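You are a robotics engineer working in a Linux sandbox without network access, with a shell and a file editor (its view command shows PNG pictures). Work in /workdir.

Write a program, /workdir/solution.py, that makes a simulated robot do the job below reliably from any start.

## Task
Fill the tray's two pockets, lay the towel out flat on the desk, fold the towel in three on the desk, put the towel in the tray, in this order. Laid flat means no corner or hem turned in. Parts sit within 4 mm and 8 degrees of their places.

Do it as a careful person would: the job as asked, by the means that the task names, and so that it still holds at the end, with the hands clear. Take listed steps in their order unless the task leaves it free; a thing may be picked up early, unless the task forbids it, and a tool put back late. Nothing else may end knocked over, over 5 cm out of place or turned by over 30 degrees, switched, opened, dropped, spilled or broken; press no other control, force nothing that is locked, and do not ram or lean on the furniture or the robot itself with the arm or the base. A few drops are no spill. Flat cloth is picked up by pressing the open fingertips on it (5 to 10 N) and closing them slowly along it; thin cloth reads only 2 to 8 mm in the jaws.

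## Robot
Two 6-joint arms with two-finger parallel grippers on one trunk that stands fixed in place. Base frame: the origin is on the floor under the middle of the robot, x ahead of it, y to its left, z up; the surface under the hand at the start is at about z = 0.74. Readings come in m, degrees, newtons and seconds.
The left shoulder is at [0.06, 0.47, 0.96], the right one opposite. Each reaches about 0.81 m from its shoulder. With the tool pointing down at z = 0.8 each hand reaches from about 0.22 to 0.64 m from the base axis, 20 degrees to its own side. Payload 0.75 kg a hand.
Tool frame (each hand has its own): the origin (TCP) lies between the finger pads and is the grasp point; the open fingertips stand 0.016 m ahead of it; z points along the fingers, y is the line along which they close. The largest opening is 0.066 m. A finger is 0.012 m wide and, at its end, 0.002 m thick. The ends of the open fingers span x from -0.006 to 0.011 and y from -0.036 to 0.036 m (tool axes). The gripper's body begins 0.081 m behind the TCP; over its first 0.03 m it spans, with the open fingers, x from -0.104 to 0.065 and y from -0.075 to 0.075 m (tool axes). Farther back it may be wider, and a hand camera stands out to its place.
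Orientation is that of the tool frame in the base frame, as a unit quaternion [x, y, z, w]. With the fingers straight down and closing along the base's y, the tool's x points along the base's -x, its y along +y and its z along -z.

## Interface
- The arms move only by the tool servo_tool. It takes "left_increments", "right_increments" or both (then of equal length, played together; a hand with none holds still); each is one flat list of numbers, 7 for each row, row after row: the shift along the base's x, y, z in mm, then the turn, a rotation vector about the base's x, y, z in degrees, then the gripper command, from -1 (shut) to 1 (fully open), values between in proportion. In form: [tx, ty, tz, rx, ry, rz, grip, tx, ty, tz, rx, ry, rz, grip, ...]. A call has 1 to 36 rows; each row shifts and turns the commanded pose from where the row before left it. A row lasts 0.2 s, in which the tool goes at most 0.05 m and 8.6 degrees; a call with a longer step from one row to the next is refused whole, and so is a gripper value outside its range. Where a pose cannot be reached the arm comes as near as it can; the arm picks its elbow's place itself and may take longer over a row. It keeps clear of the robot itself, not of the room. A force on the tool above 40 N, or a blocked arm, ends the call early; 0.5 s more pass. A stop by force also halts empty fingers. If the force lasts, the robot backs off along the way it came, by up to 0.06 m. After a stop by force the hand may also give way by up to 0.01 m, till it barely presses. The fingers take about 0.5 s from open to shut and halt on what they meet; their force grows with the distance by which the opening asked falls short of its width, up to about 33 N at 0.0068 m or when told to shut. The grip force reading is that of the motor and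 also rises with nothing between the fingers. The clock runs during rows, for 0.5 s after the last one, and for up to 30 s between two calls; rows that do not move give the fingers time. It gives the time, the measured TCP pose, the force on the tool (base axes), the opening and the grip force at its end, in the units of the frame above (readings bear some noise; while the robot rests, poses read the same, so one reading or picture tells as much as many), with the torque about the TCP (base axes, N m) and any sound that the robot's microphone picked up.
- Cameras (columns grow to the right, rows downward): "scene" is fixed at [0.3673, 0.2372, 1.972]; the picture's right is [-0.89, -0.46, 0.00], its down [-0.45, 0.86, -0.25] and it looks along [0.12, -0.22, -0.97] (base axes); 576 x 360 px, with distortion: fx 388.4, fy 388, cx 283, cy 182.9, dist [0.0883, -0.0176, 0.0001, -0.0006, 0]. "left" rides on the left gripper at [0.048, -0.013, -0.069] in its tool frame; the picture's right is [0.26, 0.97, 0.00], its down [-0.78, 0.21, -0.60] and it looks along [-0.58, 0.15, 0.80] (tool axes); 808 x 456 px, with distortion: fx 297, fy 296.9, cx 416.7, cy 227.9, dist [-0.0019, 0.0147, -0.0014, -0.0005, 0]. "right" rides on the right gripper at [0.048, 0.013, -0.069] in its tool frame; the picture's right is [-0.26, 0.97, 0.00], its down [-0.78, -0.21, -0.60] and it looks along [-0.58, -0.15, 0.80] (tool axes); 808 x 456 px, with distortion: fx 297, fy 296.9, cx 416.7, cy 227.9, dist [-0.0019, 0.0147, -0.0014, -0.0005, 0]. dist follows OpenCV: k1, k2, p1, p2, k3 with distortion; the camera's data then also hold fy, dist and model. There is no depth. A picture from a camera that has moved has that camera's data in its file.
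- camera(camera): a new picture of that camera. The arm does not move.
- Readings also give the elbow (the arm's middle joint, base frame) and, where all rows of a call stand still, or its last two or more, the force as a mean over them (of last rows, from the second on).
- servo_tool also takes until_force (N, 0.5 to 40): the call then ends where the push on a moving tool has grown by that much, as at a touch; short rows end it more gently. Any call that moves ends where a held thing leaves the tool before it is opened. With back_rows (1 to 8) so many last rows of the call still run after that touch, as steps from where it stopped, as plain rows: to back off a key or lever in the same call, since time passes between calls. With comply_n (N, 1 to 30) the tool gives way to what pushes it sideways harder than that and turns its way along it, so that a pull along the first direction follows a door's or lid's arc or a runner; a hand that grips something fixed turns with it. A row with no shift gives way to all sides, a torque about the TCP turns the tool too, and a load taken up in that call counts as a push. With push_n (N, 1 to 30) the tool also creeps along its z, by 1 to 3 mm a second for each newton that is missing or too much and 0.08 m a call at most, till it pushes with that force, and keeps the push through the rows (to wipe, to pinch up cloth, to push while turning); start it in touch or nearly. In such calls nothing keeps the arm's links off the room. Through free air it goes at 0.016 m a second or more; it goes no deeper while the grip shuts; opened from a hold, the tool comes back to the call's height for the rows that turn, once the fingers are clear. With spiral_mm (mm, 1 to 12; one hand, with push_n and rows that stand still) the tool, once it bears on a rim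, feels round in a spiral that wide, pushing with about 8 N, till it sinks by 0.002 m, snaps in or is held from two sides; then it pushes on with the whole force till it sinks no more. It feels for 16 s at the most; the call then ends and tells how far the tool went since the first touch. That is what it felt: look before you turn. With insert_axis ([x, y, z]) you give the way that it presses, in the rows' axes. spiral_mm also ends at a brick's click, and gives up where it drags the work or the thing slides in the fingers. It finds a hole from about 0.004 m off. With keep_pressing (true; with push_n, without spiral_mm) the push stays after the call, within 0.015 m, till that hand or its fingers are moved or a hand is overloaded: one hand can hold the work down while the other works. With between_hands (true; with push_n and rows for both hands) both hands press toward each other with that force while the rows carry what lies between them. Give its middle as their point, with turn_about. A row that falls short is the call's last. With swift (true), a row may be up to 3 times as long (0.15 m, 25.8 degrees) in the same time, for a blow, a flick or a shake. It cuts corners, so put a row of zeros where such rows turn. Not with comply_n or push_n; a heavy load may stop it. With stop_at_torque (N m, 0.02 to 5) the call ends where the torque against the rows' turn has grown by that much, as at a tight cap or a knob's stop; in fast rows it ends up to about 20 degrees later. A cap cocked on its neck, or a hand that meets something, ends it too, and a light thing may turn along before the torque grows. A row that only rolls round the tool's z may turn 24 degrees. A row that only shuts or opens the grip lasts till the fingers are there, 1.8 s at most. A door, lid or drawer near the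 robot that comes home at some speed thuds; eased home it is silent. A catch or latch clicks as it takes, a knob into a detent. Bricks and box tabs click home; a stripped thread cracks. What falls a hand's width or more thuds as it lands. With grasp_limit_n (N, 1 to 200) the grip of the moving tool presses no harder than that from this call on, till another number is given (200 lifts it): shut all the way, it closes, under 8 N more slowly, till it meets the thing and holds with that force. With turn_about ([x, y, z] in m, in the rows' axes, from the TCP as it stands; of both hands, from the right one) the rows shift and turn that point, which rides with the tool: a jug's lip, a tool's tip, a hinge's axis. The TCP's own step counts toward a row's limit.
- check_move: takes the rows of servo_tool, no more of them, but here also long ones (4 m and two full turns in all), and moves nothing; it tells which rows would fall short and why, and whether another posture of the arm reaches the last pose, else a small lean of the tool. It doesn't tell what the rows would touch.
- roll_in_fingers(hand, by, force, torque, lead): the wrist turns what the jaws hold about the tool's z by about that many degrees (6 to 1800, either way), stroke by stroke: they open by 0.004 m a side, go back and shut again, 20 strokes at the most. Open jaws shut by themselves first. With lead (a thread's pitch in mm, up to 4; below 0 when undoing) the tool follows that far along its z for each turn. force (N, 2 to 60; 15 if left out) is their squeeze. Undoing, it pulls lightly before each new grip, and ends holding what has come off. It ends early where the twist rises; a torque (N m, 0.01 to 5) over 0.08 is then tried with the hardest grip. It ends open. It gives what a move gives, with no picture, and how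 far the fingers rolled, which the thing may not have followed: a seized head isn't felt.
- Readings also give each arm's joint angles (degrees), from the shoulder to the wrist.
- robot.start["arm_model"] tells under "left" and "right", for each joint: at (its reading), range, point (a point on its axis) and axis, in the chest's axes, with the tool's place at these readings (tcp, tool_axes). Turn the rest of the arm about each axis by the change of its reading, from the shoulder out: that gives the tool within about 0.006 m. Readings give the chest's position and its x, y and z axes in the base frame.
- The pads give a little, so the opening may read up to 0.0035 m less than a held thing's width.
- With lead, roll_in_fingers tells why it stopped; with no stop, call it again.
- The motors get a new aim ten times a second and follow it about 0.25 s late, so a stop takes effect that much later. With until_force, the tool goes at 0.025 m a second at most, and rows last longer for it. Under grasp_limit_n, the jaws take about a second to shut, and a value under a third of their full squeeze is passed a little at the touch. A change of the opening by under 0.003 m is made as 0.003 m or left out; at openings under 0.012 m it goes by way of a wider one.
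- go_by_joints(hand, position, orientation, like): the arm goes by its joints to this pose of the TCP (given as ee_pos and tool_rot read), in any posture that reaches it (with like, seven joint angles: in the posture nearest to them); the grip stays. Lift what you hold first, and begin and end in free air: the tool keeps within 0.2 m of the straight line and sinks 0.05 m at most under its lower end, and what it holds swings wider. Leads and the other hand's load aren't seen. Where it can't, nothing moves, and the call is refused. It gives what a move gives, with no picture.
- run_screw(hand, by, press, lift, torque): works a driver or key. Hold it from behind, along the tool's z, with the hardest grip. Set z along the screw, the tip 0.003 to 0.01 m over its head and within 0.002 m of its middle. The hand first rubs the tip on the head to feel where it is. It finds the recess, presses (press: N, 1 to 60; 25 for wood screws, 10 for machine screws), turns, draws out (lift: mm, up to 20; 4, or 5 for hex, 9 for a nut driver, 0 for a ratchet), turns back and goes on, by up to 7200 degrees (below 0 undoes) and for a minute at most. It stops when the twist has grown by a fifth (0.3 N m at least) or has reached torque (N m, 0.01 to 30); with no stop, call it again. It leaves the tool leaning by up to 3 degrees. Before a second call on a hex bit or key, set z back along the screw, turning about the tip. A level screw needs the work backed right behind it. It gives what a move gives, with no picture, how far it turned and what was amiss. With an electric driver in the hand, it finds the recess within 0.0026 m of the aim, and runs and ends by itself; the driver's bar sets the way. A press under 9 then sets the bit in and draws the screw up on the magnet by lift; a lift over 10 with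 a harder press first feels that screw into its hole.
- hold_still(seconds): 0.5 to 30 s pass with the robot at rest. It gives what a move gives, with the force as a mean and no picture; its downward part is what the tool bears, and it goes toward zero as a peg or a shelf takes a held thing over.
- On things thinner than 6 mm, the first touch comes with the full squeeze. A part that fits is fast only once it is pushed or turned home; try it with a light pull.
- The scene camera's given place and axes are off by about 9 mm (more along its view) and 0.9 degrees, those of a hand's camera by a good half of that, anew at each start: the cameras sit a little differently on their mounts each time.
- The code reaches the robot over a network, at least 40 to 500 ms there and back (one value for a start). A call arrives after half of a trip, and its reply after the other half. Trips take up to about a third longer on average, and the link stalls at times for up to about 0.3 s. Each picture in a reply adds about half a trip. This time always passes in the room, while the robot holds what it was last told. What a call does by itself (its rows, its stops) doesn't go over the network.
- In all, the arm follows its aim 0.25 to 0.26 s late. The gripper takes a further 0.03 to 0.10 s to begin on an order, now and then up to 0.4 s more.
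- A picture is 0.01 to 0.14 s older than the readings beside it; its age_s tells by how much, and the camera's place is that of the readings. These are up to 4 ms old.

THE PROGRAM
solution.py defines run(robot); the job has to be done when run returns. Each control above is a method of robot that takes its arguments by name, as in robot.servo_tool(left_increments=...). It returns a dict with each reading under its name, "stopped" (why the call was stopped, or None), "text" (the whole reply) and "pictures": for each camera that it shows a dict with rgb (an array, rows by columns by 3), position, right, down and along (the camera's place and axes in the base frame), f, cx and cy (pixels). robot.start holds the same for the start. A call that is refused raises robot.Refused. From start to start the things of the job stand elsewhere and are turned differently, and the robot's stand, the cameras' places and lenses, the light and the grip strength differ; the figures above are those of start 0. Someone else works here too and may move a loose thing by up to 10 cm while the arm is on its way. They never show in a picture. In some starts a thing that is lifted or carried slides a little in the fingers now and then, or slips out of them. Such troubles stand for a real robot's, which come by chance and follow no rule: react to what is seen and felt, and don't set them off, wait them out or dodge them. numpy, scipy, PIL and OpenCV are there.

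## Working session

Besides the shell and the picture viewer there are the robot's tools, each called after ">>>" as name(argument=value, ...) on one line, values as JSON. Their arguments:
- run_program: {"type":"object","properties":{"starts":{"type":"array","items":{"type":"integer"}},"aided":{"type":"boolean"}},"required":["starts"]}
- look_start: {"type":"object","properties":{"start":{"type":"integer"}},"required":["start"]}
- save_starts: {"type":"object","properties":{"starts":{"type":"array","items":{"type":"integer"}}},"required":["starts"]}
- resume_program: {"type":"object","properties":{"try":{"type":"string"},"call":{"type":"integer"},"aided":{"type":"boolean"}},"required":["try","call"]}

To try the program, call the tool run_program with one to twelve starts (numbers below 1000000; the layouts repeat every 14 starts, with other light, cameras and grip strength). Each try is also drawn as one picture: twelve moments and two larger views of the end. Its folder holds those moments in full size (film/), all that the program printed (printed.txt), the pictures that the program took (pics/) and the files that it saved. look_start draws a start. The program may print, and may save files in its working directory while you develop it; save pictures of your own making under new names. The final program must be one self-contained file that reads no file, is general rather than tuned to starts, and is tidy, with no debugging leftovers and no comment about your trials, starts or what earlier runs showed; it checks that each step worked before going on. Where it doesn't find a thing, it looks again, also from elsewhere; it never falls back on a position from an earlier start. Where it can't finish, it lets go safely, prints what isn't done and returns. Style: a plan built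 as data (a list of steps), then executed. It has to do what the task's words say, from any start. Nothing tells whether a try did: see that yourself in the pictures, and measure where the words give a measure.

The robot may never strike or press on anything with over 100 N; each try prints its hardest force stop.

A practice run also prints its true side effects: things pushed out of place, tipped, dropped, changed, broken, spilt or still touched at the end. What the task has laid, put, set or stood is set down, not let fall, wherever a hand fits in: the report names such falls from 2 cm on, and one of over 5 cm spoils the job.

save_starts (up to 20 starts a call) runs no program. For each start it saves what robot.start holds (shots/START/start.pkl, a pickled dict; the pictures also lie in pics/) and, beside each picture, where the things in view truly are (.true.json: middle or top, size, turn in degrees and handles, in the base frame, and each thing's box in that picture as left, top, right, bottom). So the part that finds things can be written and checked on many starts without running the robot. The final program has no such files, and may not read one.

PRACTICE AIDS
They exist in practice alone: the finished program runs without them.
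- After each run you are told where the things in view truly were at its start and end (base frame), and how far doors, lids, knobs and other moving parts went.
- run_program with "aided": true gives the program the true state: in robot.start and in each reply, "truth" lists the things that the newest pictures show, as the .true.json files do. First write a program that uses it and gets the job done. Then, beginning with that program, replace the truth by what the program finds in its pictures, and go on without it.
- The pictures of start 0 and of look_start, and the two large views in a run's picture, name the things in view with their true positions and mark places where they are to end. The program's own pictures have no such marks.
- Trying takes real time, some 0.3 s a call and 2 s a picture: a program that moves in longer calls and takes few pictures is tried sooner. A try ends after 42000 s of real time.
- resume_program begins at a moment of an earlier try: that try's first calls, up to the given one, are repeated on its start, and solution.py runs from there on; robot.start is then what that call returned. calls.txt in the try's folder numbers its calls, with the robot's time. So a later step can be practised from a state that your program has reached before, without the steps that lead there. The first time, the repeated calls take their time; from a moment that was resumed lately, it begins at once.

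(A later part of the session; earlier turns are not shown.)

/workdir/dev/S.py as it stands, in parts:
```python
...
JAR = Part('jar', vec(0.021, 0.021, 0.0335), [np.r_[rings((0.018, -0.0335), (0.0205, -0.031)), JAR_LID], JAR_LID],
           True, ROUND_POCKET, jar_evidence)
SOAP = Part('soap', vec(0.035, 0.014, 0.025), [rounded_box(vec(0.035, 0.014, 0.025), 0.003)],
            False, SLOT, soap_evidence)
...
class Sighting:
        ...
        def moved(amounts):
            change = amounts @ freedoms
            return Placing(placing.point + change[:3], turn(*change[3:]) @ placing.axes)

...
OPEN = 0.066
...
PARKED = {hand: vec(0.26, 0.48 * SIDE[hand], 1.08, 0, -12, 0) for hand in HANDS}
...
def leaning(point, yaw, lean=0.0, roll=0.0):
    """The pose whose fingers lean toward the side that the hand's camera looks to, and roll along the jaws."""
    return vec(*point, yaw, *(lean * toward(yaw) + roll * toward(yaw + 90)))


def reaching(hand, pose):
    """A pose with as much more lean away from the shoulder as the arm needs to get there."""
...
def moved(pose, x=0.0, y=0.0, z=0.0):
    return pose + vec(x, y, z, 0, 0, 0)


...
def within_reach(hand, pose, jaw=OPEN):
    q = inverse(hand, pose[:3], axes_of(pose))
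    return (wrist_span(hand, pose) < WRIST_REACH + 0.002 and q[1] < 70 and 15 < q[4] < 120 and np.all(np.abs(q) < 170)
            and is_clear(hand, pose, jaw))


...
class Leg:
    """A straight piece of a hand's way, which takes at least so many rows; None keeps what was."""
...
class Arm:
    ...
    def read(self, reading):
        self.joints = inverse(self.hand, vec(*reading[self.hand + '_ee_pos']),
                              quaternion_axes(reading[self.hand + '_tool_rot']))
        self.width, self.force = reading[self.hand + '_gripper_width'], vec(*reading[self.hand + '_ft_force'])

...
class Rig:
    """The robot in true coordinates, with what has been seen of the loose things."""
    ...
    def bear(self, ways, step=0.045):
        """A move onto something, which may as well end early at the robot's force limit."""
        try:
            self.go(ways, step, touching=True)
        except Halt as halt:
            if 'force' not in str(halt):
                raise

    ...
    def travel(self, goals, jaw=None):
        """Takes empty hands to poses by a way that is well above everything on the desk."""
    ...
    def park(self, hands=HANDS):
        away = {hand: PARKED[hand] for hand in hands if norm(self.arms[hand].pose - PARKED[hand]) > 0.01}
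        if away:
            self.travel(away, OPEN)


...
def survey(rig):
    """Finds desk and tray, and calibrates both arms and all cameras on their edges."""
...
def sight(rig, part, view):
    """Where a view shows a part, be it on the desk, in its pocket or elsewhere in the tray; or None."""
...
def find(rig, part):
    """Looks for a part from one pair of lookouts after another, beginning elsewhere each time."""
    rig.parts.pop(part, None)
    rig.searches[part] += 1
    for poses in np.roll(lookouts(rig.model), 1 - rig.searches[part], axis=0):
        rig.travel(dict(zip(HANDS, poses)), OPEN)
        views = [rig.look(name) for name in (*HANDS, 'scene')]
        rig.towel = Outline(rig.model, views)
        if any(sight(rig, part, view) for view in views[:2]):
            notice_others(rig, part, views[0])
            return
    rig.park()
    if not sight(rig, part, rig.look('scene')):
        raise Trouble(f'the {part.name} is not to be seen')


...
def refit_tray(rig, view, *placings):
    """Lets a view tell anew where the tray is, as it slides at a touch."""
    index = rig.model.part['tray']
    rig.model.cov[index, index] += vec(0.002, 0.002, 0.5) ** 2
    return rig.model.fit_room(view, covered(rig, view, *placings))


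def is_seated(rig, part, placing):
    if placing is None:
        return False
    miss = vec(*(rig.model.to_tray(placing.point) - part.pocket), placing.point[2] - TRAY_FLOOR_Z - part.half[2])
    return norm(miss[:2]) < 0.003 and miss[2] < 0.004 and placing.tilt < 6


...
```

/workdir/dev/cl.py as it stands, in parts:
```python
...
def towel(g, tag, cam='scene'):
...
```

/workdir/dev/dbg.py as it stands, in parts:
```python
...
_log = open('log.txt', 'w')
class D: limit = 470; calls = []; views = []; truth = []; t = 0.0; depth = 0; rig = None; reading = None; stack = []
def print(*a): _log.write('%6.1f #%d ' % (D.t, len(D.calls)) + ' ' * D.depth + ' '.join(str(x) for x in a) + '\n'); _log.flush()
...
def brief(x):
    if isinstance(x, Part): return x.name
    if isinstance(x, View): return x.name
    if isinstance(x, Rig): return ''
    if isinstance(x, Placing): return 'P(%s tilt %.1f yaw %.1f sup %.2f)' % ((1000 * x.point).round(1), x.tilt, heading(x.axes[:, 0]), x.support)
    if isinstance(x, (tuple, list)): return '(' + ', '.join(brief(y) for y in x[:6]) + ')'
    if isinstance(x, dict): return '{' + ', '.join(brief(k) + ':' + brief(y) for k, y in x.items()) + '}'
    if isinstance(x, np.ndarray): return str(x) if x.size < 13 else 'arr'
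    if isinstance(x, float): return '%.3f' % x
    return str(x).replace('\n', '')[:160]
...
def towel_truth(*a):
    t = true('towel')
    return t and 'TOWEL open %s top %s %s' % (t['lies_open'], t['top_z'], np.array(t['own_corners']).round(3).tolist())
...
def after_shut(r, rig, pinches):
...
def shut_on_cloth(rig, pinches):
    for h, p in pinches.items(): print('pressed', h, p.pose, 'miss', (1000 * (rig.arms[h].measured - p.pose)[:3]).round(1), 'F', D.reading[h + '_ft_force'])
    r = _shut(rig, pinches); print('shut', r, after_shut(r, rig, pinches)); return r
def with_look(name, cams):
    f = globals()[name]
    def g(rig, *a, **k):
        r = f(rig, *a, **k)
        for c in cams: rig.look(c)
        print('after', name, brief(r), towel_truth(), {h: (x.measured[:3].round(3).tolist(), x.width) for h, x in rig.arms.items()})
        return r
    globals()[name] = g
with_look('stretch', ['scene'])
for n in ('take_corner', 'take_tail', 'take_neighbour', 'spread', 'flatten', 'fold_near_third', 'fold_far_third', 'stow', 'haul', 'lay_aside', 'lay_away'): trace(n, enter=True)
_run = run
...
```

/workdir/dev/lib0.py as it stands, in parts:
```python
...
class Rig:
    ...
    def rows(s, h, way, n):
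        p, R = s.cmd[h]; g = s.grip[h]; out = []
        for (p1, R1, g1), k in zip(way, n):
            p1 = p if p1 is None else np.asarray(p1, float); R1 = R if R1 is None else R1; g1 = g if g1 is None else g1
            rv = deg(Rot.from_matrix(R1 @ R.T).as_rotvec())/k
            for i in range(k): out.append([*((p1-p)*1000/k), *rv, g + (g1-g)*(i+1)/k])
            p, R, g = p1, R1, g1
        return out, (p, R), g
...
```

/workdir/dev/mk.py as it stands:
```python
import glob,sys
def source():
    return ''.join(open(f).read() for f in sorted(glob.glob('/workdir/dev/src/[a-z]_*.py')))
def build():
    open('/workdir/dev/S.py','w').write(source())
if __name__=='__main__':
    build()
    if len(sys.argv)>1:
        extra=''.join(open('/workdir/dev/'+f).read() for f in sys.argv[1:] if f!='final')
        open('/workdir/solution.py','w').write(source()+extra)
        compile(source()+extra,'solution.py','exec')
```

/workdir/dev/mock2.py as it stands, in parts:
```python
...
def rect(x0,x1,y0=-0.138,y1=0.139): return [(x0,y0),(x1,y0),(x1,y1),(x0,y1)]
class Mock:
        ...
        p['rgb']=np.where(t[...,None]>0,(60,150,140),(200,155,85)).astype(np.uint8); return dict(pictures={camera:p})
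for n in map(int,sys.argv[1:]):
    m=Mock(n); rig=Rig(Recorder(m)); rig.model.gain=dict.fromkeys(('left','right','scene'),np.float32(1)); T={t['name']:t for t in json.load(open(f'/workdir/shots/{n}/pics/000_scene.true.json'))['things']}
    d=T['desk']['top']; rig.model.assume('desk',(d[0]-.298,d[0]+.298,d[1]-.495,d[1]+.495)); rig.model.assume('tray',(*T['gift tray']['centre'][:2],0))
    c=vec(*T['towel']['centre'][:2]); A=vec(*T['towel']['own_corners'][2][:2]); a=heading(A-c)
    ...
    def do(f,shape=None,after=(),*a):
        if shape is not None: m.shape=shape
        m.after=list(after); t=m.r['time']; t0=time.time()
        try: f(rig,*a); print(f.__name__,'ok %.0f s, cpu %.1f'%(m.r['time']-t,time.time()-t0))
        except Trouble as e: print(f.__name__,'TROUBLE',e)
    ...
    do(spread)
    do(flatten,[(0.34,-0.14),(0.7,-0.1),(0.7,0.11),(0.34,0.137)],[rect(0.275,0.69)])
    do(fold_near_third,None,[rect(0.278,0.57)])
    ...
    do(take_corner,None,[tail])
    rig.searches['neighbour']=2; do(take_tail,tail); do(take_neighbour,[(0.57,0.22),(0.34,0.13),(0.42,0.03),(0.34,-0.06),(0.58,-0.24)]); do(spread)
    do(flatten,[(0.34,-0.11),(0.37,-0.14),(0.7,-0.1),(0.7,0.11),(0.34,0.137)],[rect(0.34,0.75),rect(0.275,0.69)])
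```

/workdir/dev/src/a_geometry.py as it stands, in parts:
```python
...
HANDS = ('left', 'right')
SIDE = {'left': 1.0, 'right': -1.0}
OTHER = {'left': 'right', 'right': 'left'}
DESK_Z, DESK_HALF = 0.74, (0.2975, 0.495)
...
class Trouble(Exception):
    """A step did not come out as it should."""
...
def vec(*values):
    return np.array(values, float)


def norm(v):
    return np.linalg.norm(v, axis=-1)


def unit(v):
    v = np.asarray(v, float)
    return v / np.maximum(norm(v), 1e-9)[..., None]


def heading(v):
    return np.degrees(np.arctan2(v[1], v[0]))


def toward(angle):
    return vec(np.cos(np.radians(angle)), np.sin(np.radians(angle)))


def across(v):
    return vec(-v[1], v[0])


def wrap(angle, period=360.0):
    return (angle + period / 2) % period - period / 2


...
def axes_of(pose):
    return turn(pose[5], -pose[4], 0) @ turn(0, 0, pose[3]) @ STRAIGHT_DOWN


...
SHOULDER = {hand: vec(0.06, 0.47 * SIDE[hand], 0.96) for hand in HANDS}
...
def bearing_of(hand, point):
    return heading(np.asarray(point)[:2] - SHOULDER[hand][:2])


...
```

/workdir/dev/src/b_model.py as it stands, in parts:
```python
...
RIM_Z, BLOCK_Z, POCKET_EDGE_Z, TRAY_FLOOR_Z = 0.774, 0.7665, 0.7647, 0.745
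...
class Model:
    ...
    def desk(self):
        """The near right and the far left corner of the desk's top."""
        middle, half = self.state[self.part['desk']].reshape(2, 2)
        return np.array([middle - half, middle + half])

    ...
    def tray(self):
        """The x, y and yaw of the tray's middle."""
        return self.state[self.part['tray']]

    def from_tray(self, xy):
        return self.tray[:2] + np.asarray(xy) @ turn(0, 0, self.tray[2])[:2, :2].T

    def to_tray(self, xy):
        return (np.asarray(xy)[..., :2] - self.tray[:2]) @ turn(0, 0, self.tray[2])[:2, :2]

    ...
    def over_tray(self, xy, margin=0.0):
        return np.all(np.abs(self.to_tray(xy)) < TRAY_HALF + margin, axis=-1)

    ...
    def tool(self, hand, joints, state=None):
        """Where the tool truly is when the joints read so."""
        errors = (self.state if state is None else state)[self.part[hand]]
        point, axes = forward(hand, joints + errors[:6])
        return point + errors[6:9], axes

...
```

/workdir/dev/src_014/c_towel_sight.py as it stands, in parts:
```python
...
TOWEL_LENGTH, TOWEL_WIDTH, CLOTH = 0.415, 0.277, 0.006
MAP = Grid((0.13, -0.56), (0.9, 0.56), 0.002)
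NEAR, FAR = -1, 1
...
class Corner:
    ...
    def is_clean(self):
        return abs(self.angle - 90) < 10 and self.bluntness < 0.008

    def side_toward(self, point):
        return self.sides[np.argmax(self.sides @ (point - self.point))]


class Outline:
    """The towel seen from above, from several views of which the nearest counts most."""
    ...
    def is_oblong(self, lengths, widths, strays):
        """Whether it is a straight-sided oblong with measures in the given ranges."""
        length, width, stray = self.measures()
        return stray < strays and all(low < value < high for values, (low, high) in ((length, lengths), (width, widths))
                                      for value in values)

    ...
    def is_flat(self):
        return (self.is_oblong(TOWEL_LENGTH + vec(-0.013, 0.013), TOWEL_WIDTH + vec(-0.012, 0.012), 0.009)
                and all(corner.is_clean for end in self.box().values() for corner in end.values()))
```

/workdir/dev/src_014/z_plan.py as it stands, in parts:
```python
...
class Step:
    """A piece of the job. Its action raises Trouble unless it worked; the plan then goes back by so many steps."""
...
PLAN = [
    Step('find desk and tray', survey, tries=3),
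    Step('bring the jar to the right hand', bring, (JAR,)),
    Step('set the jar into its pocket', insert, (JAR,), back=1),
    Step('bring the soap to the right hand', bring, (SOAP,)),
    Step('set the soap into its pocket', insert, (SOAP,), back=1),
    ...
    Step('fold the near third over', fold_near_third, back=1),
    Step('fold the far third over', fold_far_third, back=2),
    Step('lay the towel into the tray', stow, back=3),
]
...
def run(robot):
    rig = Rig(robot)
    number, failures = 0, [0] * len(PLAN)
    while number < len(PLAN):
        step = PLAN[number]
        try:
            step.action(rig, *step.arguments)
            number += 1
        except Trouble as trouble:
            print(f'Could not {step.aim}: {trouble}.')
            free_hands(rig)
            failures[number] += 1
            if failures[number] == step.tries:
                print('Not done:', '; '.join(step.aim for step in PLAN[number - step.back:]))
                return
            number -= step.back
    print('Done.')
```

View /workdir/dev/v.png

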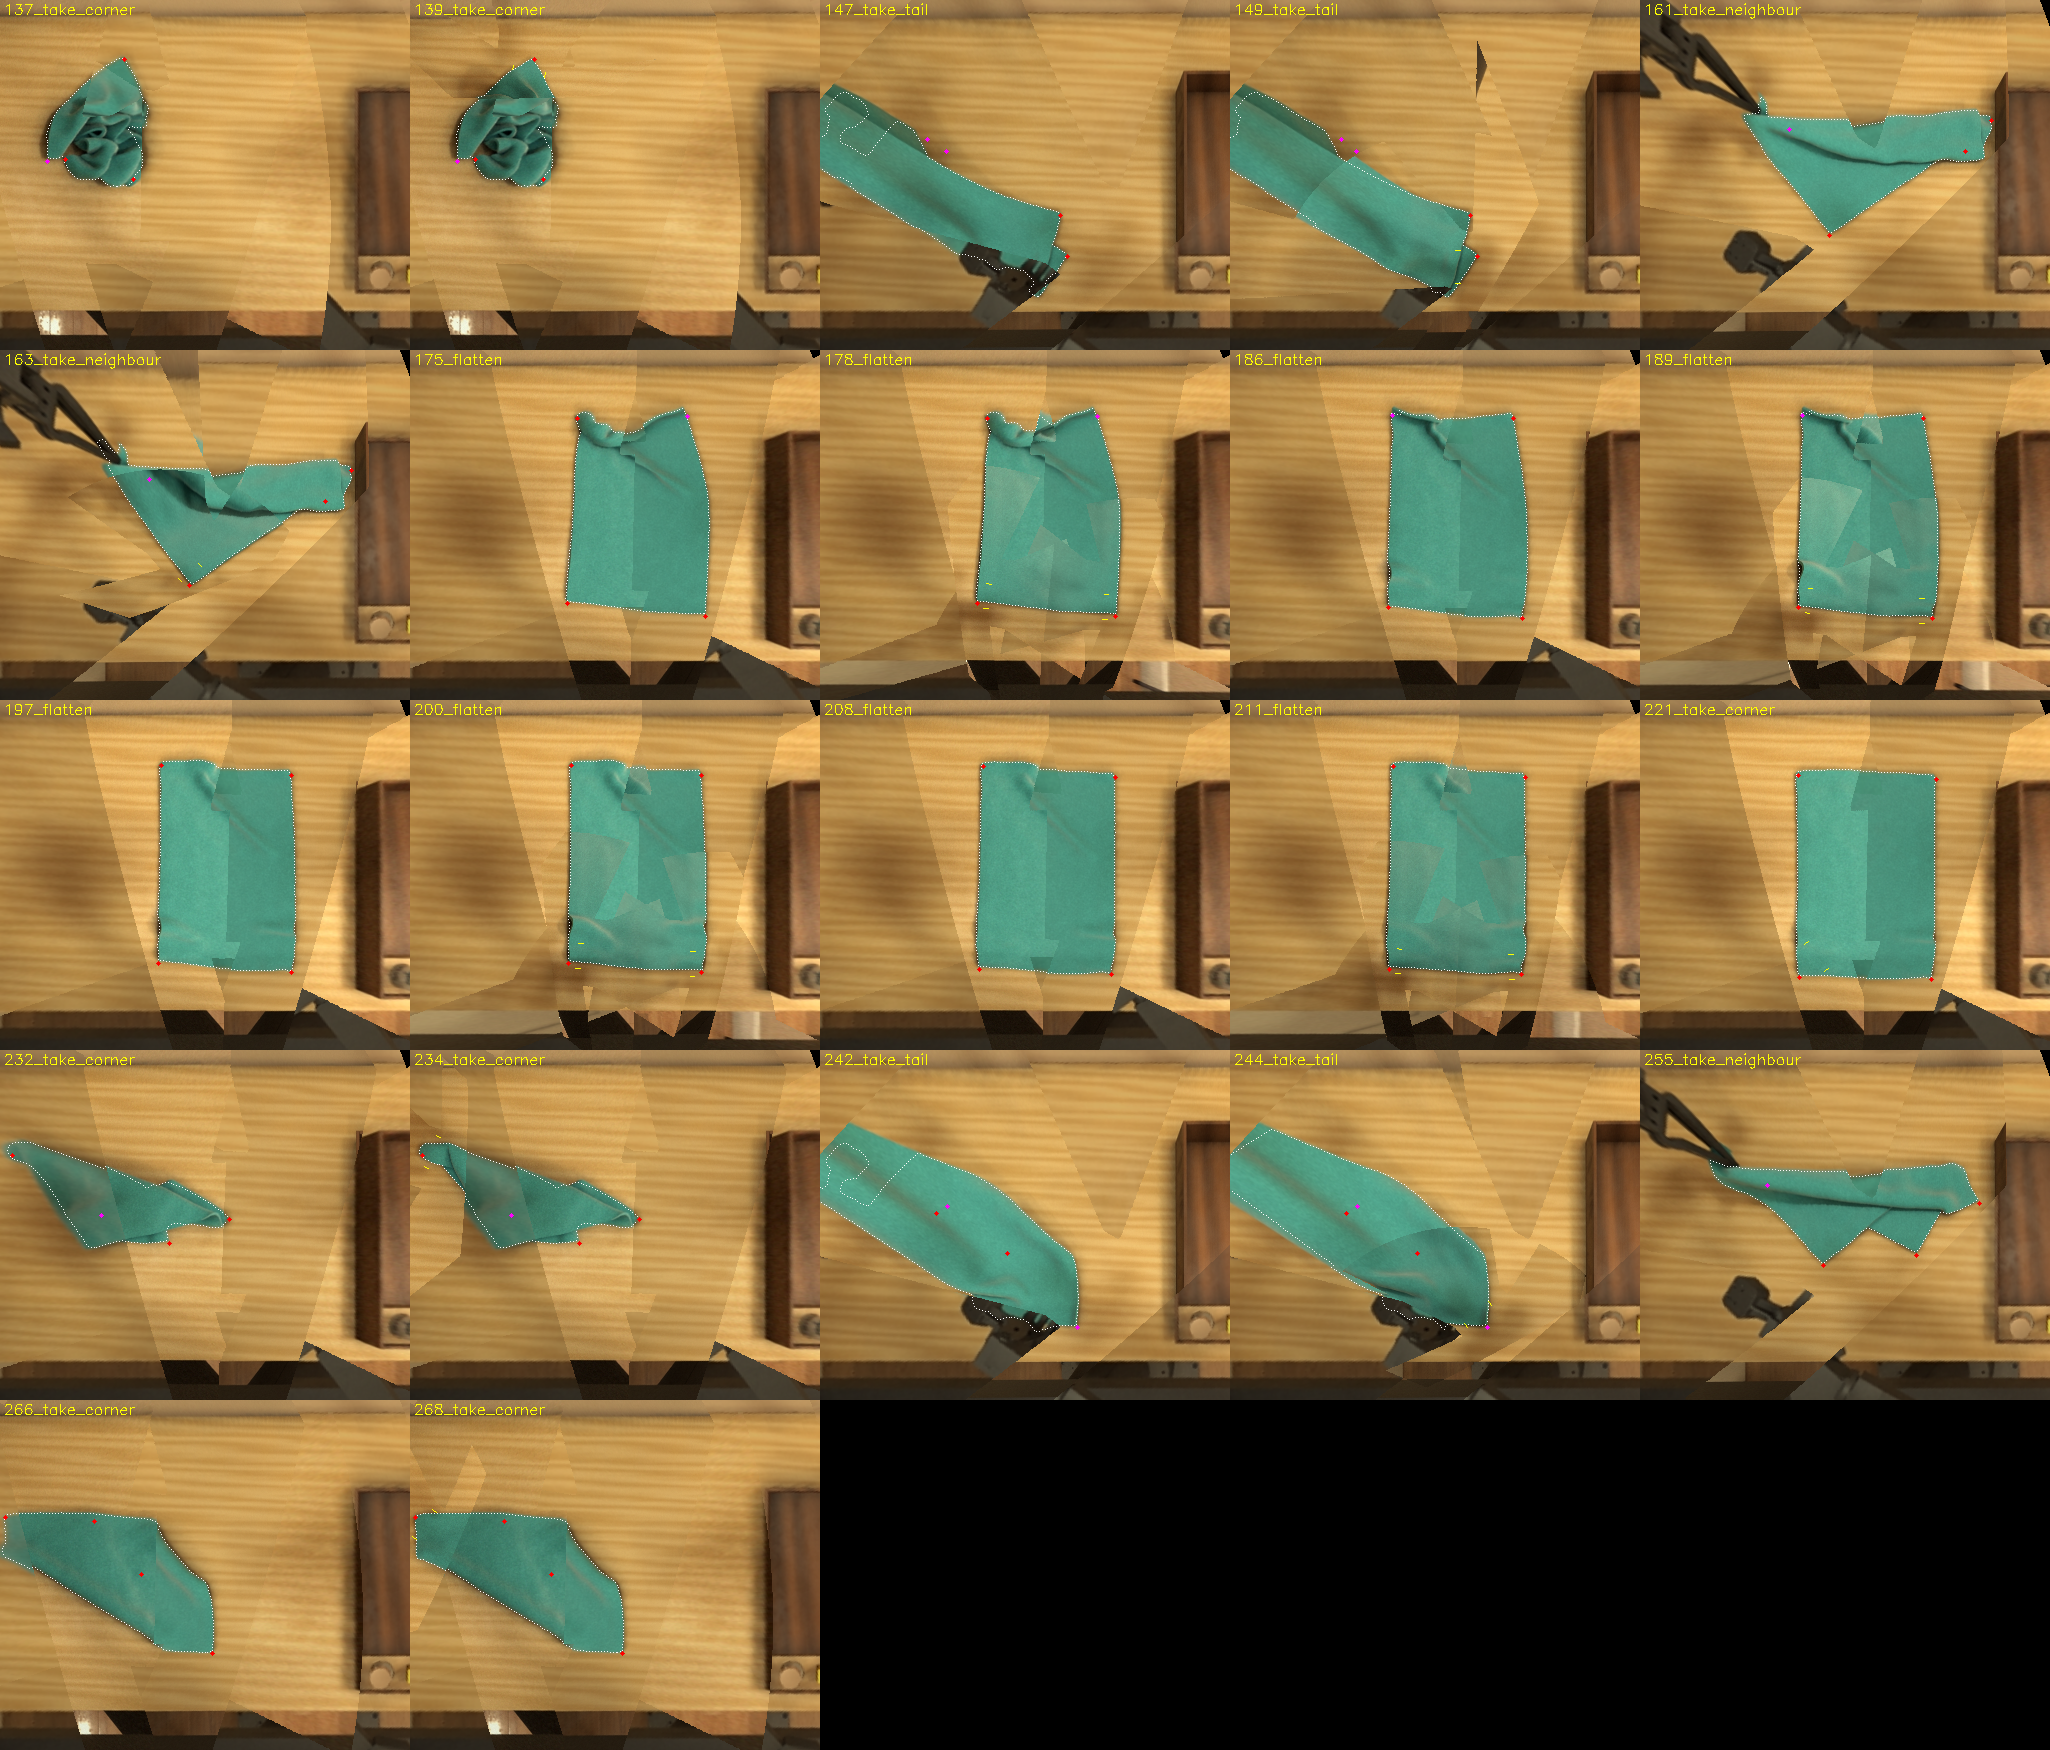

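```bash
cd /workdir; cat > dev/src/g_towel.py <<'EOF'


# ---------------------------------------------------------------- pinching cloth

FINGERTIP = vec(0.005, 0, 0.0155)
FACING = {hand: -90 * SIDE[hand] for hand in HANDS}
DEEPEST_Z, HELD_LOW_Z = DESK_Z - 0.0035, DESK_Z + 0.029
TIP_DEPTH, HEM_DEPTH, HEM_MARGIN, HEM_LEAN = 0.025, 0.035, 0.019, 12
LEAST_CLOTH = 0.0025
FIRM_PRESS = 13.0
ARM_GIVE = 0.0019  # metres for each newton, with the hand a metre from the shoulder


@dataclass
class Pinch:
    """The open jaws press down in a pose and shut while the hand slides, so that one finger can stay in place."""
    pose: np.ndarray
    opening: float
    slide: np.ndarray


def pinch_at(hand, point, yaws, z=DESK_Z + 0.0005, least=0, opening=OPEN, slide=(0.0, 0.0), roll=0.0):
    """The pinch that shuts on a point, with the yaw that is best by its given cost and its lean; None if out of reach."""
    bearing = bearing_of(hand, point)
    choices = [(cost + lean + 0.2 * abs(wrap(yaw - bearing)), bearing + wrap(yaw - bearing), lean)
               for yaw, cost in yaws for lean in range(least, 29, 2) if abs(wrap(yaw - bearing)) < 125]
    for _, yaw, lean in sorted(choices):
        pose = leaning((*(point - slide), z), yaw, lean, roll * np.sign(np.dot(slide, toward(yaw + 90))))
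        pose[:3] -= axes_of(pose) @ FINGERTIP
        if within_reach(hand, moved(pose, z=0.002), opening) and within_reach(hand, moved(pose, *slide, 0.04), 0):
            return Pinch(pose, opening, vec(*slide))
    return None


def tip_pinch(hand, corner, deeper=0.0):
    """Gathers a tip from both sides; a narrow one farther in, where there is more cloth."""
    depth = TIP_DEPTH + deeper + 0.02 * (corner.angle < 45)
    yaws = [(heading(corner.inward) + half + off, 0.5 * abs(off)) for half in (0, 180) for off in range(-40, 41, 5)]
    return pinch_at(hand, corner.point + depth * corner.inward, yaws)


def hem_pinch(hand, corner, partner):
    """Gathers the hem that runs from a corner to its partner: the inner finger stays, the outer one sweeps it in."""
    along = corner.side_toward(partner)
    inward = across(along) * np.sign(across(along) @ corner.inward)
    return pinch_at(hand, corner.point + HEM_MARGIN * along + HEM_DEPTH * inward, [(heading(along), 0)],
                    least=HEM_LEAN, opening=0.05, slide=0.024 * inward, roll=5)


def end_pinches(end):
    """A choice of pinches for both hands, at the two corners of an end that is about as wide as the towel."""
    def choose(outline, deeper):
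        corners = outline.box()[end]
        if not 0.23 < norm(corners['left'].point - corners['right'].point) < TOWEL_WIDTH + 0.025:
            return dict.fromkeys(HANDS)
        return {hand: hem_pinch(hand, corners[hand], corners[OTHER[hand]].point) for hand in HANDS}
    return choose


def overview(rig, z=DESK_Z + CLOTH / 2):
    """Looks down on the towel from both sides, and again from elsewhere until its whole rim has been seen."""
    places = [rig.towel.centre] if rig.towel.found else []
    for place in places + [vec(0.45, 0.0), vec(0.5, 0.3), vec(0.3, 0.0), vec(0.45, -0.3)]:
        x, y = np.clip(place, (0.3, -0.3), (0.45, 0.3))
        rig.travel({hand: reaching(hand, leaning((x, SIDE[hand] * max(SIDE[hand] * y + 0.2, 0.08), 1.05), FACING[hand], 8))
                    for hand in HANDS}, OPEN)
        rig.towel = Outline(rig.model, [rig.look(name) for name in (*HANDS, 'scene')], z)
        if rig.towel.found and rig.towel.guesswork < 0.012:
            break
    if not rig.towel.found:
        raise Trouble('the towel is not to be seen')
    return rig.towel


def release(rig, sweeps):
    """Opens the jaws a little and sweeps the gathered cloth out flat, each hand in its own direction."""
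    ways = {}
    for hand, direction in sweeps.items():
        pose = rig.arms[hand].pose
        ways[hand] = [Leg(jaw=0.03, rows=2), Leg(moved(pose, *(0.03 * direction), 0.003), rows=3),
                      Leg(moved(pose, *(0.04 * direction), 0.06), rows=2)]
    rig.go(ways)


def press(rig, pinches):
    """Sets the open fingertips on the cloth, and lowers them further until they press firmly."""
    rig.bear({hand: [Leg(moved(pinch.pose, z=0.045), pinch.opening), Leg(moved(pinch.pose, z=0.014), rows=2),
                     Leg(pinch.pose, rows=3), Leg()] for hand, pinch in pinches.items()})
    for _ in range(5):
        depths = {}
        for hand in pinches:
            pose, force = rig.arms[hand].pose, rig.arms[hand].force[2]
            wanted = (FIRM_PRESS - force) * ARM_GIVE * norm(pose[:2] - SHOULDER[hand][:2]) ** 2
            depths[hand] = min(wanted, pose[2] + axes_of(pose)[2] @ FINGERTIP - DEEPEST_Z)
        if max(depths.values()) < 0.001:
            break
        rig.bear({hand: Leg(moved(rig.arms[hand].pose, z=-depth), rows=2) for hand, depth in depths.items() if depth > 0})


def shut_on_cloth(rig, pinches):
    """Shuts the pressed jaws slowly and lifts them a little; unless all hold a fold, puts it down again."""
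    shut = {hand: moved(rig.arms[hand].pose, *pinch.slide) for hand, pinch in pinches.items()}
    try:
        rig.go({hand: [Leg(pose, 0.0, rows=7), Leg(rows=2), Leg(moved(pose, z=0.045), rows=3)] for hand, pose in shut.items()})
        if all(rig.arms[hand].width > LEAST_CLOTH for hand in pinches):
            rig.let_go_at = None
            return True
    except Halt:
        pass
    rig.go({hand: Leg(moved(pose, z=0.016), rows=2) for hand, pose in shut.items()})
    release(rig, {hand: -unit(pinch.slide) for hand, pinch in pinches.items()})
    return False


def grasp(rig, choose, look, outline=None):
    """Takes the cloth by the pinches that choose finds on an outline, once a close look has borne them out."""
    deeper = 0.0
    for _ in range(4):
        outline = outline or look(rig)
        first = choose(outline, deeper) if outline.found else {None: None}
        if None in first.values():
            raise Trouble('the towel offers no hold where one is needed')
        rig.travel({hand: moved(pinch.pose, *(-0.035 * toward(pinch.pose[3])), 0.082) for hand, pinch in first.items()}, OPEN)
        closer = Outline(rig.model, outline.views + [rig.look(hand) for hand in first], outline.z)
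        pinches, outline = choose(closer, deeper) if closer.found else {None: None}, None
        if None in pinches.values() or any(norm(pinches[hand].pose[:2] - first[hand].pose[:2]) > 0.03 for hand in first):
            continue
        press(rig, pinches)
        if shut_on_cloth(rig, pinches):
            rig.towel = closer
            return pinches
        deeper += 0.01
    raise Trouble('the fingers get no hold of the towel')


def draw(rig, lines, step=0.045, rest=0):
    """Draws held cloth along one line of poses for each hand, then rests for some rows."""
    ways = {hand: [rig.arms[hand].pose] for hand in lines}
    for goals in zip(*lines.values()):
        goals = {hand: reaching(hand, goal) for hand, goal in zip(lines, goals)}
        count = int(np.ceil(max(norm(goals[hand][:3] - way[-1][:3]) for hand, way in ways.items()) / step + 1e-6))
        for hand, way in ways.items():
            way += [reaching(hand, pose) for pose in np.linspace(way[-1], goals[hand], count + 1)[1:]]
    rig.go({hand: way[1:] + [Leg(rows=rest)] * bool(rest) for hand, way in ways.items()}, step=step + 0.001)


def outward(hand, point, lean=0.0):
    """The pose of a hand that points away from its shoulder."""
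    return leaning(point, bearing_of(hand, point), lean)


def facing(hand, point, tilt=(0.0, 0.0)):
    """The pose of a hand that faces the other one; it leans in, so that their bodies keep apart."""
    return leaning(point, FACING[hand], 15) + vec(0, 0, 0, 0, *tilt)


def abreast(way, span):
    """The lines of both hands for a way of the point between them, given by x, z and the fingers' tilt toward x."""
    return {hand: [facing(hand, (x, SIDE[hand] * span / 2, z), (tilt, 0)) for x, z, tilt in way] for hand in HANDS}


def span_of(rig):
    return norm(rig.arms['left'].tool[0] - rig.arms['right'].tool[0])


# ---------------------------------------------------------------- opening the towel

TRAILS = {'left': (vec(0.30, -0.11, 1.27), vec(0.62, 0.40, 0.80)), 'right': (vec(0.30, 0.11, 1.27), vec(0.65, -0.16, 0.80))}
SLACK_DIAGONAL, SLACK_WIDTH = 0.385, 0.215


def hanging_x(rig):
    """How near to the robot the towel can hang and still be over the desk."""
    return max(rig.model.desk[0, 0] + 0.03, 0.25)


def trail(rig, hand, share):
    """Hangs the towel from one hand and lands it on a slant, so that its lowest corner trails behind."""
    top, end = TRAILS[hand]
    start = rig.arms[hand].pose[:3]
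    rise = [vec(*(0.7 * start[:2] + 0.3 * top[:2]), max(start[2], 1.12)), vec(*(0.3 * start[:2] + 0.7 * top[:2]), 1.32),
            top + vec(0, 0, 0.04)]
    draw(rig, {hand: [outward(hand, point) for point in rise]}, rest=5)
    draw(rig, {hand: [outward(hand, top + part * (end - top)) for part in (0.1, share)]})


def drop(rig, hands):
    """Lets go of cloth that is held just above the desk."""
    rig.go({hand: [Leg(jaw=0.045, rows=2), moved(rig.arms[hand].pose, *(-0.002 * rig.arms[hand].pose[4:]), 0.07)] for hand in hands})


def lay_aside(rig, hand):
    rig.park([OTHER[hand]])
    trail(rig, hand, 1.0)
    rig.let_go_at = rig.arms[hand].pose[:2]
    drop(rig, [hand])


def haul(rig, outline):
    """Takes the towel just anywhere and trails it, which opens it and brings a corner within reach."""
    depth = ndimage.distance_transform_edt(outline.mask) * MAP.cell
    core = MAP.xy[depth >= min(0.035, depth.max())]
    hand = 'left' if outline.centre[1] > -0.05 else 'right'
    point = outline.centre if rig.model.over_tray(outline.centre) else core[np.argmin(norm(core - SHOULDER[hand][:2]))]
    rig.searches['haul'] += 1
    pinch = pinch_at(hand, point, [(bearing_of(hand, point) + 45 * (rig.searches['haul'] % 3 - 1), 0), (bearing_of(hand, point), 20)],
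                     DESK_Z + 0.02)
    if pinch is None:
        raise Trouble('the towel is out of reach')
    rig.park([OTHER[hand]])
    rig.travel({hand: moved(pinch.pose, z=0.06)}, OPEN)
    press(rig, {hand: pinch})
    if shut_on_cloth(rig, {hand: pinch}):
        lay_aside(rig, hand)


def take_corner(rig):
    """The left hand takes the tip that stands out farthest, if need be after hauling the towel nearer."""
    def choose(outline, deeper):
        origin = outline.centre if rig.let_go_at is None else rig.let_go_at
        merit = norm(outline.rim - origin) - 0.03 * norm(outline.rim - SHOULDER['left'][:2])
        return {'left': tip_pinch('left', outline.corner(merit), deeper)}

    for _ in range(4):
        outline = overview(rig)
        is_stack = outline.is_oblong((0.1, 0.33), (0.1, 0.33), 0.02) or rig.model.over_tray(outline.centre)
        if choose(outline, 0.0)['left'] is not None and not is_stack:
            try:
                grasp(rig, choose, overview, outline)
                return
            except Trouble:
                outline = overview(rig)
        haul(rig, outline)
    raise Trouble('no corner of the towel comes within reach')


def peek(hand, point):
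    """A way to look at one spot with a free hand while the other holds the towel."""
    def look(rig):
        back = point - 0.06 * toward(bearing_of(hand, point))
        rig.travel({hand: reaching(hand, outward(hand, (*back, 0.98), -8))}, OPEN)
        return Outline(rig.model, [rig.look(hand), rig.look('scene')])
    return look


def take_tail(rig):
    """The right hand takes the corner that trails farthest behind the left one."""
    top, end = TRAILS['left']
    behind = unit((top - end)[:2])
    rig.park(['right'])
    trail(rig, 'left', 0.66)
    grasp(rig, lambda outline, deeper: {'right': tip_pinch('right', outline.corner(outline.rim @ behind), deeper)},
          peek('right', top[:2] - 0.1 * behind))


def take_neighbour(rig):
    """Lays the slack diagonal down; the right hand then changes to the corner next to the left one's."""
    x, span = hanging_x(rig) + 0.03, min(span_of(rig) + 0.035, SLACK_DIAGONAL)

    def lines(*way):
        return {hand: [outward(hand, (x + ahead, y + SIDE[hand] * span / 2, z), 5) for ahead, y, z in way] for hand in HANDS}

    draw(rig, {hand: [moved(rig.arms[hand].pose, z=0.18 if hand == 'right' else 0.06), *line]
               for hand, line in lines((0, -0.055, 1.04)).items()}, rest=4)
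    draw(rig, lines((0.08, -0.055, 0.985), (0.18, -0.035, 0.91), (0.27, -0.015, 0.82)))
    held = rig.arms['left'].pose
    rig.go({'left': reaching('left', vec(*held[:4], 0, -25))})
    drop(rig, ['right'])

    def choose(outline, deeper):
        corner = outline.corner(outline.rim @ toward(155))
        fits = 0.15 < norm(corner.point - held[:2]) < 0.3 and 55 < corner.angle < 130
        return {'right': tip_pinch('right', corner, deeper + 0.005) if fits else None}

    grasp(rig, choose, peek('right', vec(x + 0.1, 0.05)))


def lay_away(rig, span):
    """Lays the hanging towel down from near to far, so that its free corners come to lie near the robot."""
    x = hanging_x(rig)
    draw(rig, abreast([(x + 0.07, 1.13, 0), (x + 0.2, 1.02, 5), (x + 0.34, 0.87, 10), (0.66, 0.79, 10)], span))
    drop(rig, HANDS)


def lay_toward(rig, span, x):
    """Lays the hanging towel down from far to near, and sweeps the held hem out at x."""
    x += HEM_DEPTH
    draw(rig, abreast([(x + 0.325, 1.12, 0), (x + 0.21, 1.0, 0), (x + 0.065, 0.84, -10), (x, HELD_LOW_Z + 0.001, -20)], span))
    release(rig, dict.fromkeys(HANDS, vec(-1, 0)))


def spread(rig):
    """Hangs the towel by the two corners and lays it out."""
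    span = min(span_of(rig) + 0.015, SLACK_WIDTH)
    lines = abreast([(0.38, 1.2, 5), (hanging_x(rig), 1.18, 0)], span)
    draw(rig, {hand: [moved(rig.arms[hand].pose, z=0.15), *line] for hand, line in lines.items()}, rest=5)
    lay_away(rig, span)


def flat_x(rig):
    """Where the near hem of the flat towel is to lie."""
    return max(rig.model.desk[0, 0] + 0.025, 0.28)


def lies_ready(rig, outline):
    """Whether the towel lies flat and square before the robot."""
    left, right = (corner.point for corner in outline.box()[NEAR].values())
    x, y = (left + right) / 2
    return outline.is_flat and -0.015 < x - flat_x(rig) < 0.06 and abs(y) < 0.04 and abs(left[0] - right[0]) < 0.03


def flatten(rig):
    """Takes the near corners and lays the towel down afresh, end for end unless they are clean, until it lies ready."""
    for number in range(8):
        outline = overview(rig)
        if lies_ready(rig, outline):
            return
        if outline.area < 0.65 * TOWEL_LENGTH * TOWEL_WIDTH or number == 7:
            break
        grasp(rig, end_pinches(NEAR), overview, outline)
        left, right = rig.towel.box()[NEAR].values()
        span, x = span_of(rig) - 0.002, rig.arms['left'].pose[0]
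        if left.is_clean and right.is_clean and norm(left.point - right.point) > TOWEL_WIDTH - 0.012 and number != 3:
            draw(rig, abreast([(x, 0.95, 0), (0.55, 1.18, 0), (flat_x(rig) + 0.42, 1.16, 0)], span), rest=4)
            lay_toward(rig, span, flat_x(rig))
        else:
            draw(rig, abreast([(x, 0.95, 0), (0.4, 1.2, 0), (hanging_x(rig), 1.18, 0)], span), rest=4)
            lay_away(rig, span)
    raise Trouble('the towel does not lie flat')


# ---------------------------------------------------------------- folding the towel

HALF_FOLDED = 0.292
FOLDED = HALF_FOLDED / 2 + 0.004
FOLD_TILT = -10


def fold_over(rig, landings, direction, reach, layers, angles):
    """Swings the held hem along an arc of a given reach, and lays its corners on their landings."""
    lines = {}
    for hand, landing in landings.items():
        end = landing - HEM_DEPTH * direction + HEM_MARGIN * unit(landings[OTHER[hand]] - landing)
        lines[hand] = [facing(hand, (*(end - reach * (1 + toward(angle)[0]) * direction),
                                     HELD_LOW_Z + layers * CLOTH * angle / 180 + 0.8 * reach * toward(angle)[1]),
                              FOLD_TILT * direction) for angle in angles]
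    draw(rig, lines, step=0.03)
    release(rig, dict.fromkeys(HANDS, direction))


def fold_near_third(rig):
    """Lifts the near end, pulls the far end within reach, and lays the near third over the middle."""
    grasp(rig, end_pinches(NEAR), overview, rig.towel)
    span, aim = span_of(rig) - 0.002, max(rig.model.desk[0, 0] + HALF_FOLDED + 0.025, 0.555)
    draw(rig, abreast([(0.29, 0.85, 0), (aim - 0.31, 0.93, 0)], span), step=0.03, rest=2)
    pulled = Outline(rig.model, [rig.look('scene')])
    far = pulled.rim[(pulled.rim[:, 0] > 0.45) & (np.abs(pulled.rim[:, 1]) < 0.1)]
    far_x = np.median(far[:, 0]) if len(far) else 0.0
    if abs(far_x - aim) > 0.04:
        far_x = aim
    flap = TOWEL_LENGTH - HALF_FOLDED
    landings = {hand: vec(far_x - HALF_FOLDED + flap, SIDE[hand] * (span / 2 + HEM_MARGIN)) for hand in HANDS}
    fold_over(rig, landings, vec(1, 0), flap - HEM_DEPTH + 0.005, 1, (80, 110, 140, 165, 180))
    if not overview(rig).is_oblong(HALF_FOLDED + vec(-0.018, 0.022), TOWEL_WIDTH + vec(-0.015, 0.02), 0.016):
        raise Trouble('the first fold is askew')


def fold_far_third(rig):
    """Lays the far third over the other two."""
    grasp(rig, end_pinches(FAR), overview, rig.towel)
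    box = rig.towel.box()
    length = np.mean([box[NEAR][hand].point - box[FAR][hand].point for hand in HANDS], 0)
    direction = unit(length)
    landings = {hand: box[FAR][hand].point + ((box[NEAR][hand].point - box[FAR][hand].point) @ direction - 0.006) * direction
                for hand in HANDS}
    fold_over(rig, landings, direction, norm(length) / 2 - HEM_DEPTH - 0.003, 2, (35, 60, 90, 120, 150, 180))
    if not overview(rig, DESK_Z + 2 * CLOTH).is_oblong(FOLDED + vec(-0.025, 0.02), TOWEL_WIDTH + vec(-0.015, 0.025), 0.018):
        raise Trouble('the second fold is askew')


# ---------------------------------------------------------------- stowing the towel

STOW = dict(roll=12, depth=0.04, turn=-90, far=0.18, near=-0.07)


def view_of_tray(rig):
    """Looks down into the tray, having found it anew if it is not where it was."""
    for _ in range(2):
        rig.travel({'right': reaching('right', leaning((*rig.model.from_tray((-0.03, 0.08)), 1.0), rig.model.tray[2] - 90, -5))}, OPEN)
        view = rig.look('right')
        if refit_tray(rig, view):
            return view
        survey(rig)
    raise Trouble('the tray is not to be seen')


def stow(rig):
    """Takes the folded towel by its right end and lays it into the tray from far to near."""
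    def choose(outline, deeper):
        box = outline.box()
        left, right = ((box[NEAR][hand].point + box[FAR][hand].point) / 2 for hand in HANDS)
        inward = unit(left - right)
        return {'right': pinch_at('right', right + STOW['depth'] * inward, [(heading(inward) - 90, 0)], DESK_Z + 0.008,
                                  slide=0.024 * inward, roll=STOW['roll'])}

    rig.park(['left'])
    view_of_tray(rig)
    pinch = grasp(rig, choose, lambda rig: overview(rig, DESK_Z + 2 * CLOTH), rig.towel)['right']
    model, start, inward = rig.model, rig.arms['right'].pose, unit(pinch.slide)

    def over_bay(x, z, tilt=0):
        return vec(*model.from_tray((x, 0)), z, model.tray[2] + STOW['turn'], *(tilt * toward(model.tray[2])))

    draw(rig, {'right': [moved(start, *(0.06 * inward), 0.12), moved(start, *(0.08 * inward), 0.3)]})
    far, near = STOW['far'], STOW['near']
    draw(rig, {'right': [over_bay(far, 1.09)]}, step=0.03, rest=5)
    draw(rig, {'right': [over_bay(far, 1.02), over_bay(far - 0.04, 0.985), over_bay(far - 0.15, 0.885),
                         over_bay(near + 0.03, 0.81, -10), over_bay(near, HELD_LOW_Z + 0.015, -12)]}, step=0.025)
    release(rig, {'right': -0.7 * toward(model.tray[2])})
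    check_stowed(rig)


def check_stowed(rig):
    view = view_of_tray(rig)
    outline = rig.towel = Outline(rig.model, [view, rig.look('scene')], TRAY_FLOOR_Z + 2 * CLOTH)
    if not outline.found:
        raise Trouble('the towel is not in the tray')
EOF
python3 - <<'EOF'
import re
p='/workdir/dev/src/c_towel_sight.py'; s=open(p).read()
s=s.replace("self.bluntness < 0.008","self.bluntness < 0.0095").replace("TOWEL_LENGTH + vec(-0.013, 0.013)","TOWEL_LENGTH + vec(-0.015, 0.013)")
open(p,'w').write(s)
p='/workdir/dev/src/z_plan.py'; s=open(p).read()
s=s.replace("""    Step('fold the far third over', fold_far_third, back=2),
    Step('lay the towel into the tray', stow, back=3),""","""    Step('fold the far third over', fold_far_third, back=6),
    Step('lay the towel into the tray', stow, back=7),""")
s=s.replace("    print('Done.')","    rig.park()\n    print('Done.')")
open(p,'w').write(s)
p='/workdir/dev/dbg.py'; s=open(p).read()
s=s.replace("with_look('stretch', ['scene'])\n","")
s=s.replace("'lay_aside', 'lay_away')","'lay_aside', 'lay_away', 'lay_toward')")
s=s.replace("    if isinstance(x, Rig): return ''","    if isinstance(x, (Rig, Outline)): return ''")
s=s.replace("print('pressed', h, p.pose, 'miss', (1000 * (rig.arms[h].measured - p.pose)[:3]).round(1)","print('pressed', h, rig.arms[h].pose, 'deeper %.1f' % (1000 * (p.pose - rig.arms[h].pose)[2]), 'miss', (1000 * (rig.arms[h].measured - rig.arms[h].pose)[:3]).round(1)")
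s=s.replace("print('shut', r, after_shut(r, rig, pinches))","print('shut', r, after_shut(r, rig, pinches), 'span %.3f' % span_of(rig))")
open(p,'w').write(s)
p='/workdir/dev/mock2.py'; s=open(p).read()
s=s.replace("(d[0]-.298,d[0]+.298,d[1]-.495,d[1]+.495)","(d[0],d[1],*DESK_HALF)")
s=s.replace("    rig.searches['neighbour']=2; do(take_tail,tail); do(take_neighbour,[(0.57,0.22),(0.34,0.13),(0.42,0.03),(0.34,-0.06),(0.58,-0.24)]); do(spread)\n","    do(lay_aside,None,(),'left')\n")
s=s.replace("for n in map(int","S.refit_tray=lambda *a: True\nfor n in map(int")
s=s.replace("rect(0.275,0.69)","rect(0.28,0.695)")
open(p,'w').write(s)
EOF
cat > dev/x2.py <<'EOF'
import random as _r
_v = _r.SystemRandom().choice([dict(roll=12, turn=-90), dict(roll=12, turn=90), dict(roll=3, turn=-90)])
STOW.update(_v); print('STOW', STOW)
_go = Rig.go
def go(rig, ways, *a, **k):
    _go(rig, ways, *a, **k)
    if D.stack[-1:] == ['stow'] and rig.arms['right'].jaw == 0 and 'right' in ways:
        rig.look('left'); rig.look('right'); rig.look('scene'); print('stow at', rig.arms['right'].pose, 'w %.1f' % (1000 * rig.arms['right'].width), towel_truth())
Rig.go = go
_stow = stow
def stow2(rig):
    old = PARKED['left']; PARKED['left'] = leaning((0.47, 0.2, 0.92), -90, 40)
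    try: _stow(rig)
    finally: PARKED['left'] = old
    print('tray rim', rig.model.to_tray(rig.towel.rim).min(0), rig.model.to_tray(rig.towel.rim).max(0))
    for part in (JAR, SOAP): print('seated', is_seated(rig, part, sight(rig, part, rig.towel.views[0])))
for st in PLAN:
    if st.action is _stow: st.action = stow2
def lenient(f):
    def g(rig):
        try: f(rig)
        except Trouble as e:
            if 'askew' not in str(e): raise
            print('IGNORED', e)
    return g
for st in PLAN:
    if st.aim.startswith('fold'): st.action = lenient(st.action)
EOF
python3 dev/mk.py dbg.py && timeout 550 python3 dev/mock2.py 0 2 4 2>&1 | tail -90
```

```text
g ok 48 s, cpu 2.3
g ok 26 s, cpu 1.1
g ok 20 s, cpu 1.3
g ok 11 s, cpu 0.1
g ok 25 s, cpu 2.7
g ok 18 s, cpu 1.8
g TROUBLE the second fold is askew
g ok 38 s, cpu 1.3
g ok 47 s, cpu 2.6
g ok 17 s, cpu 0.1
g ok 48 s, cpu 4.4
g ok 14 s, cpu 1.5
g ok 25 s, cpu 1.1
g ok 20 s, cpu 1.2
g ok 11 s, cpu 0.1
g ok 25 s, cpu 2.5
g ok 18 s, cpu 2.0
g TROUBLE the second fold is askew
g ok 38 s, cpu 1.4
g ok 49 s, cpu 2.4
g ok 17 s, cpu 0.1
g ok 48 s, cpu 4.0
g ok 14 s, cpu 1.5
g ok 25 s, cpu 1.1
g ok 20 s, cpu 1.1
g ok 11 s, cpu 0.1
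g ok 25 s, cpu 2.5
g ok 18 s, cpu 2.1
g TROUBLE the second fold is askew
g ok 37 s, cpu 1.3
g ok 49 s, cpu 2.4
g ok 17 s, cpu 0.1
g ok 48 s, cpu 4.4
```

```bash
cd /workdir; grep -n -A12 "> fold_far" /tmp/m/log.txt | head -30 | cut -c1-260
```

```text
53: 148.6 #82 > fold_far_third 
54- 150.9 #85  outline ['left', 'right', 'scene', 'left', 'right'] area 0.71 c [0.424 0.   ] L [290. 291.] W [274. 273.] stray 3 guess 2 flat False corners (279,137 a91 b1) (279,-135 a90 b3) (569,137 a90 b1) (569,-137 a90 b1)
55- 150.9 #85      None
56- 154.3 #87  pressed left [  0.56    0.119   0.753 -90.     -5.    -22.   ] deeper 4.0 miss [-0.2 -4.5  3.2] F [-0.5, 0.0, -0.1]
57- 154.3 #87  pressed right [ 0.56  -0.119  0.753 90.    -5.    22.   ] deeper 4.0 miss [-0.2  4.5  3.2] F [0.5, 0.6, 0.3]
58- 157.4 #88  shut True left w 4.0 right w 4.0 span 0.227
59- 165.3 #94  outline ['left', 'right', 'scene'] area 0.34 c [0.355 0.002] L [142. 140.] W [270. 258.] stray 7 guess 2 flat False corners (283,131 a90 b1) (283,-127 a90 b2) (425,137 a89 b3) (423,-133 a78 b8)
60- 165.3 #94      None
61- 165.3 #94 > stow 
62- 179.0 #99  outline ['left', 'right', 'scene', 'right'] area 0.34 c [ 0.352 -0.003] L [143. 140.] W [273. 265.] stray 11 guess 2 flat False corners (282,130 a85 b2) (279,-135 a90 b1) (425,138 a90 b1) (419,-136 a90 b2)
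63- 179.0 #99      None
64- 184.6 #103  pressed right [ 0.354 -0.123  0.752 -1.047  0.219 11.998] deeper 11.5 miss [ 3.1 -1.1  1.2] F [0.5, 0.6, 0.3]
65- 187.7 #104  shut True right w 4.0 span 0.645
--
147: 113.4 #236 > fold_far_third 
148- 115.7 #239  outline ['left', 'right', 'scene', 'left', 'right'] area 0.71 c [0.424 0.   ] L [290. 291.] W [274. 275.] stray 1 guess 2 flat False corners (279,138 a90 b1) (279,-137 a90 b1) (569,137 a90 b1) (570,-137 a90 b1)
149- 115.7 #239      None
150- 119.1 #241  pressed left [  0.56    0.119   0.753 -90.     -5.    -22.   ] deeper 4.0 miss [-0.2 -4.5  3.2] F [0.2, 0.7, -0.1]
151- 119.1 #241  pressed right [ 0.56  -0.119  0.753 90.    -5.    22.   ] deeper 4.0 miss [-0.2  4.5  3.2] F [-0.9, -0.1, 0.1]
152- 122.2 #242  shut True left w 4.0 right w 4.0 span 0.227
153- 130.1 #248  outline ['left', 'right', 'scene'] area 0.34 c [0.355 0.003] L [144. 143.] W [265. 256.] stray 8 guess 2 flat False corners (282,128 a91 b1) (283,-127 a90 b1) (426,139 a91 b2) (427,-127 a85 b6)
154- 130.1 #248      None
155- 130.1 #248 > stow 
156- 143.8 #253  outline ['left', 'right', 'scene', 'right'] area 0.34 c [ 0.353 -0.003] L [143. 140.] W [274. 264.] stray 12 guess 2 flat False corners (283,129 a86 b4) (279,-135 a89 b2) (425,139 a90 b1) (418,-135 a90 b2)
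157- 143.8 #253      None
158- 149.4 #257  pressed right [ 0.354 -0.122  0.752 -1.167  0.244 11.998] deeper 11.5 miss [ 3.1 -1.   1.2] F [-0.9, -0.1, 0.1]
159- 152.5 #258  shut True right w 4.0 span 0.645
--
241: 113.8 #391 > fold_far_third 
242- 116.1 #394  outline ['left', 'right', 'scene', 'left', 'right'] area 0.71 c [0.424 0.   ] L [289. 290.] W [275. 276.] stray 2 guess 2 flat False corners (280,138 a90 b2) (279,-137 a90 b1) (569,137 a90 b1) (569,-138 a90 b2)
```

```bash
cd /workdir; sed -i 's/limit = 470/limit = 520/' dev/dbg.py; python3 dev/mk.py dbg.py x2.py; rm -rf dev/src_015; cp -r dev/src dev/src_015
```

```text
(no output)
```

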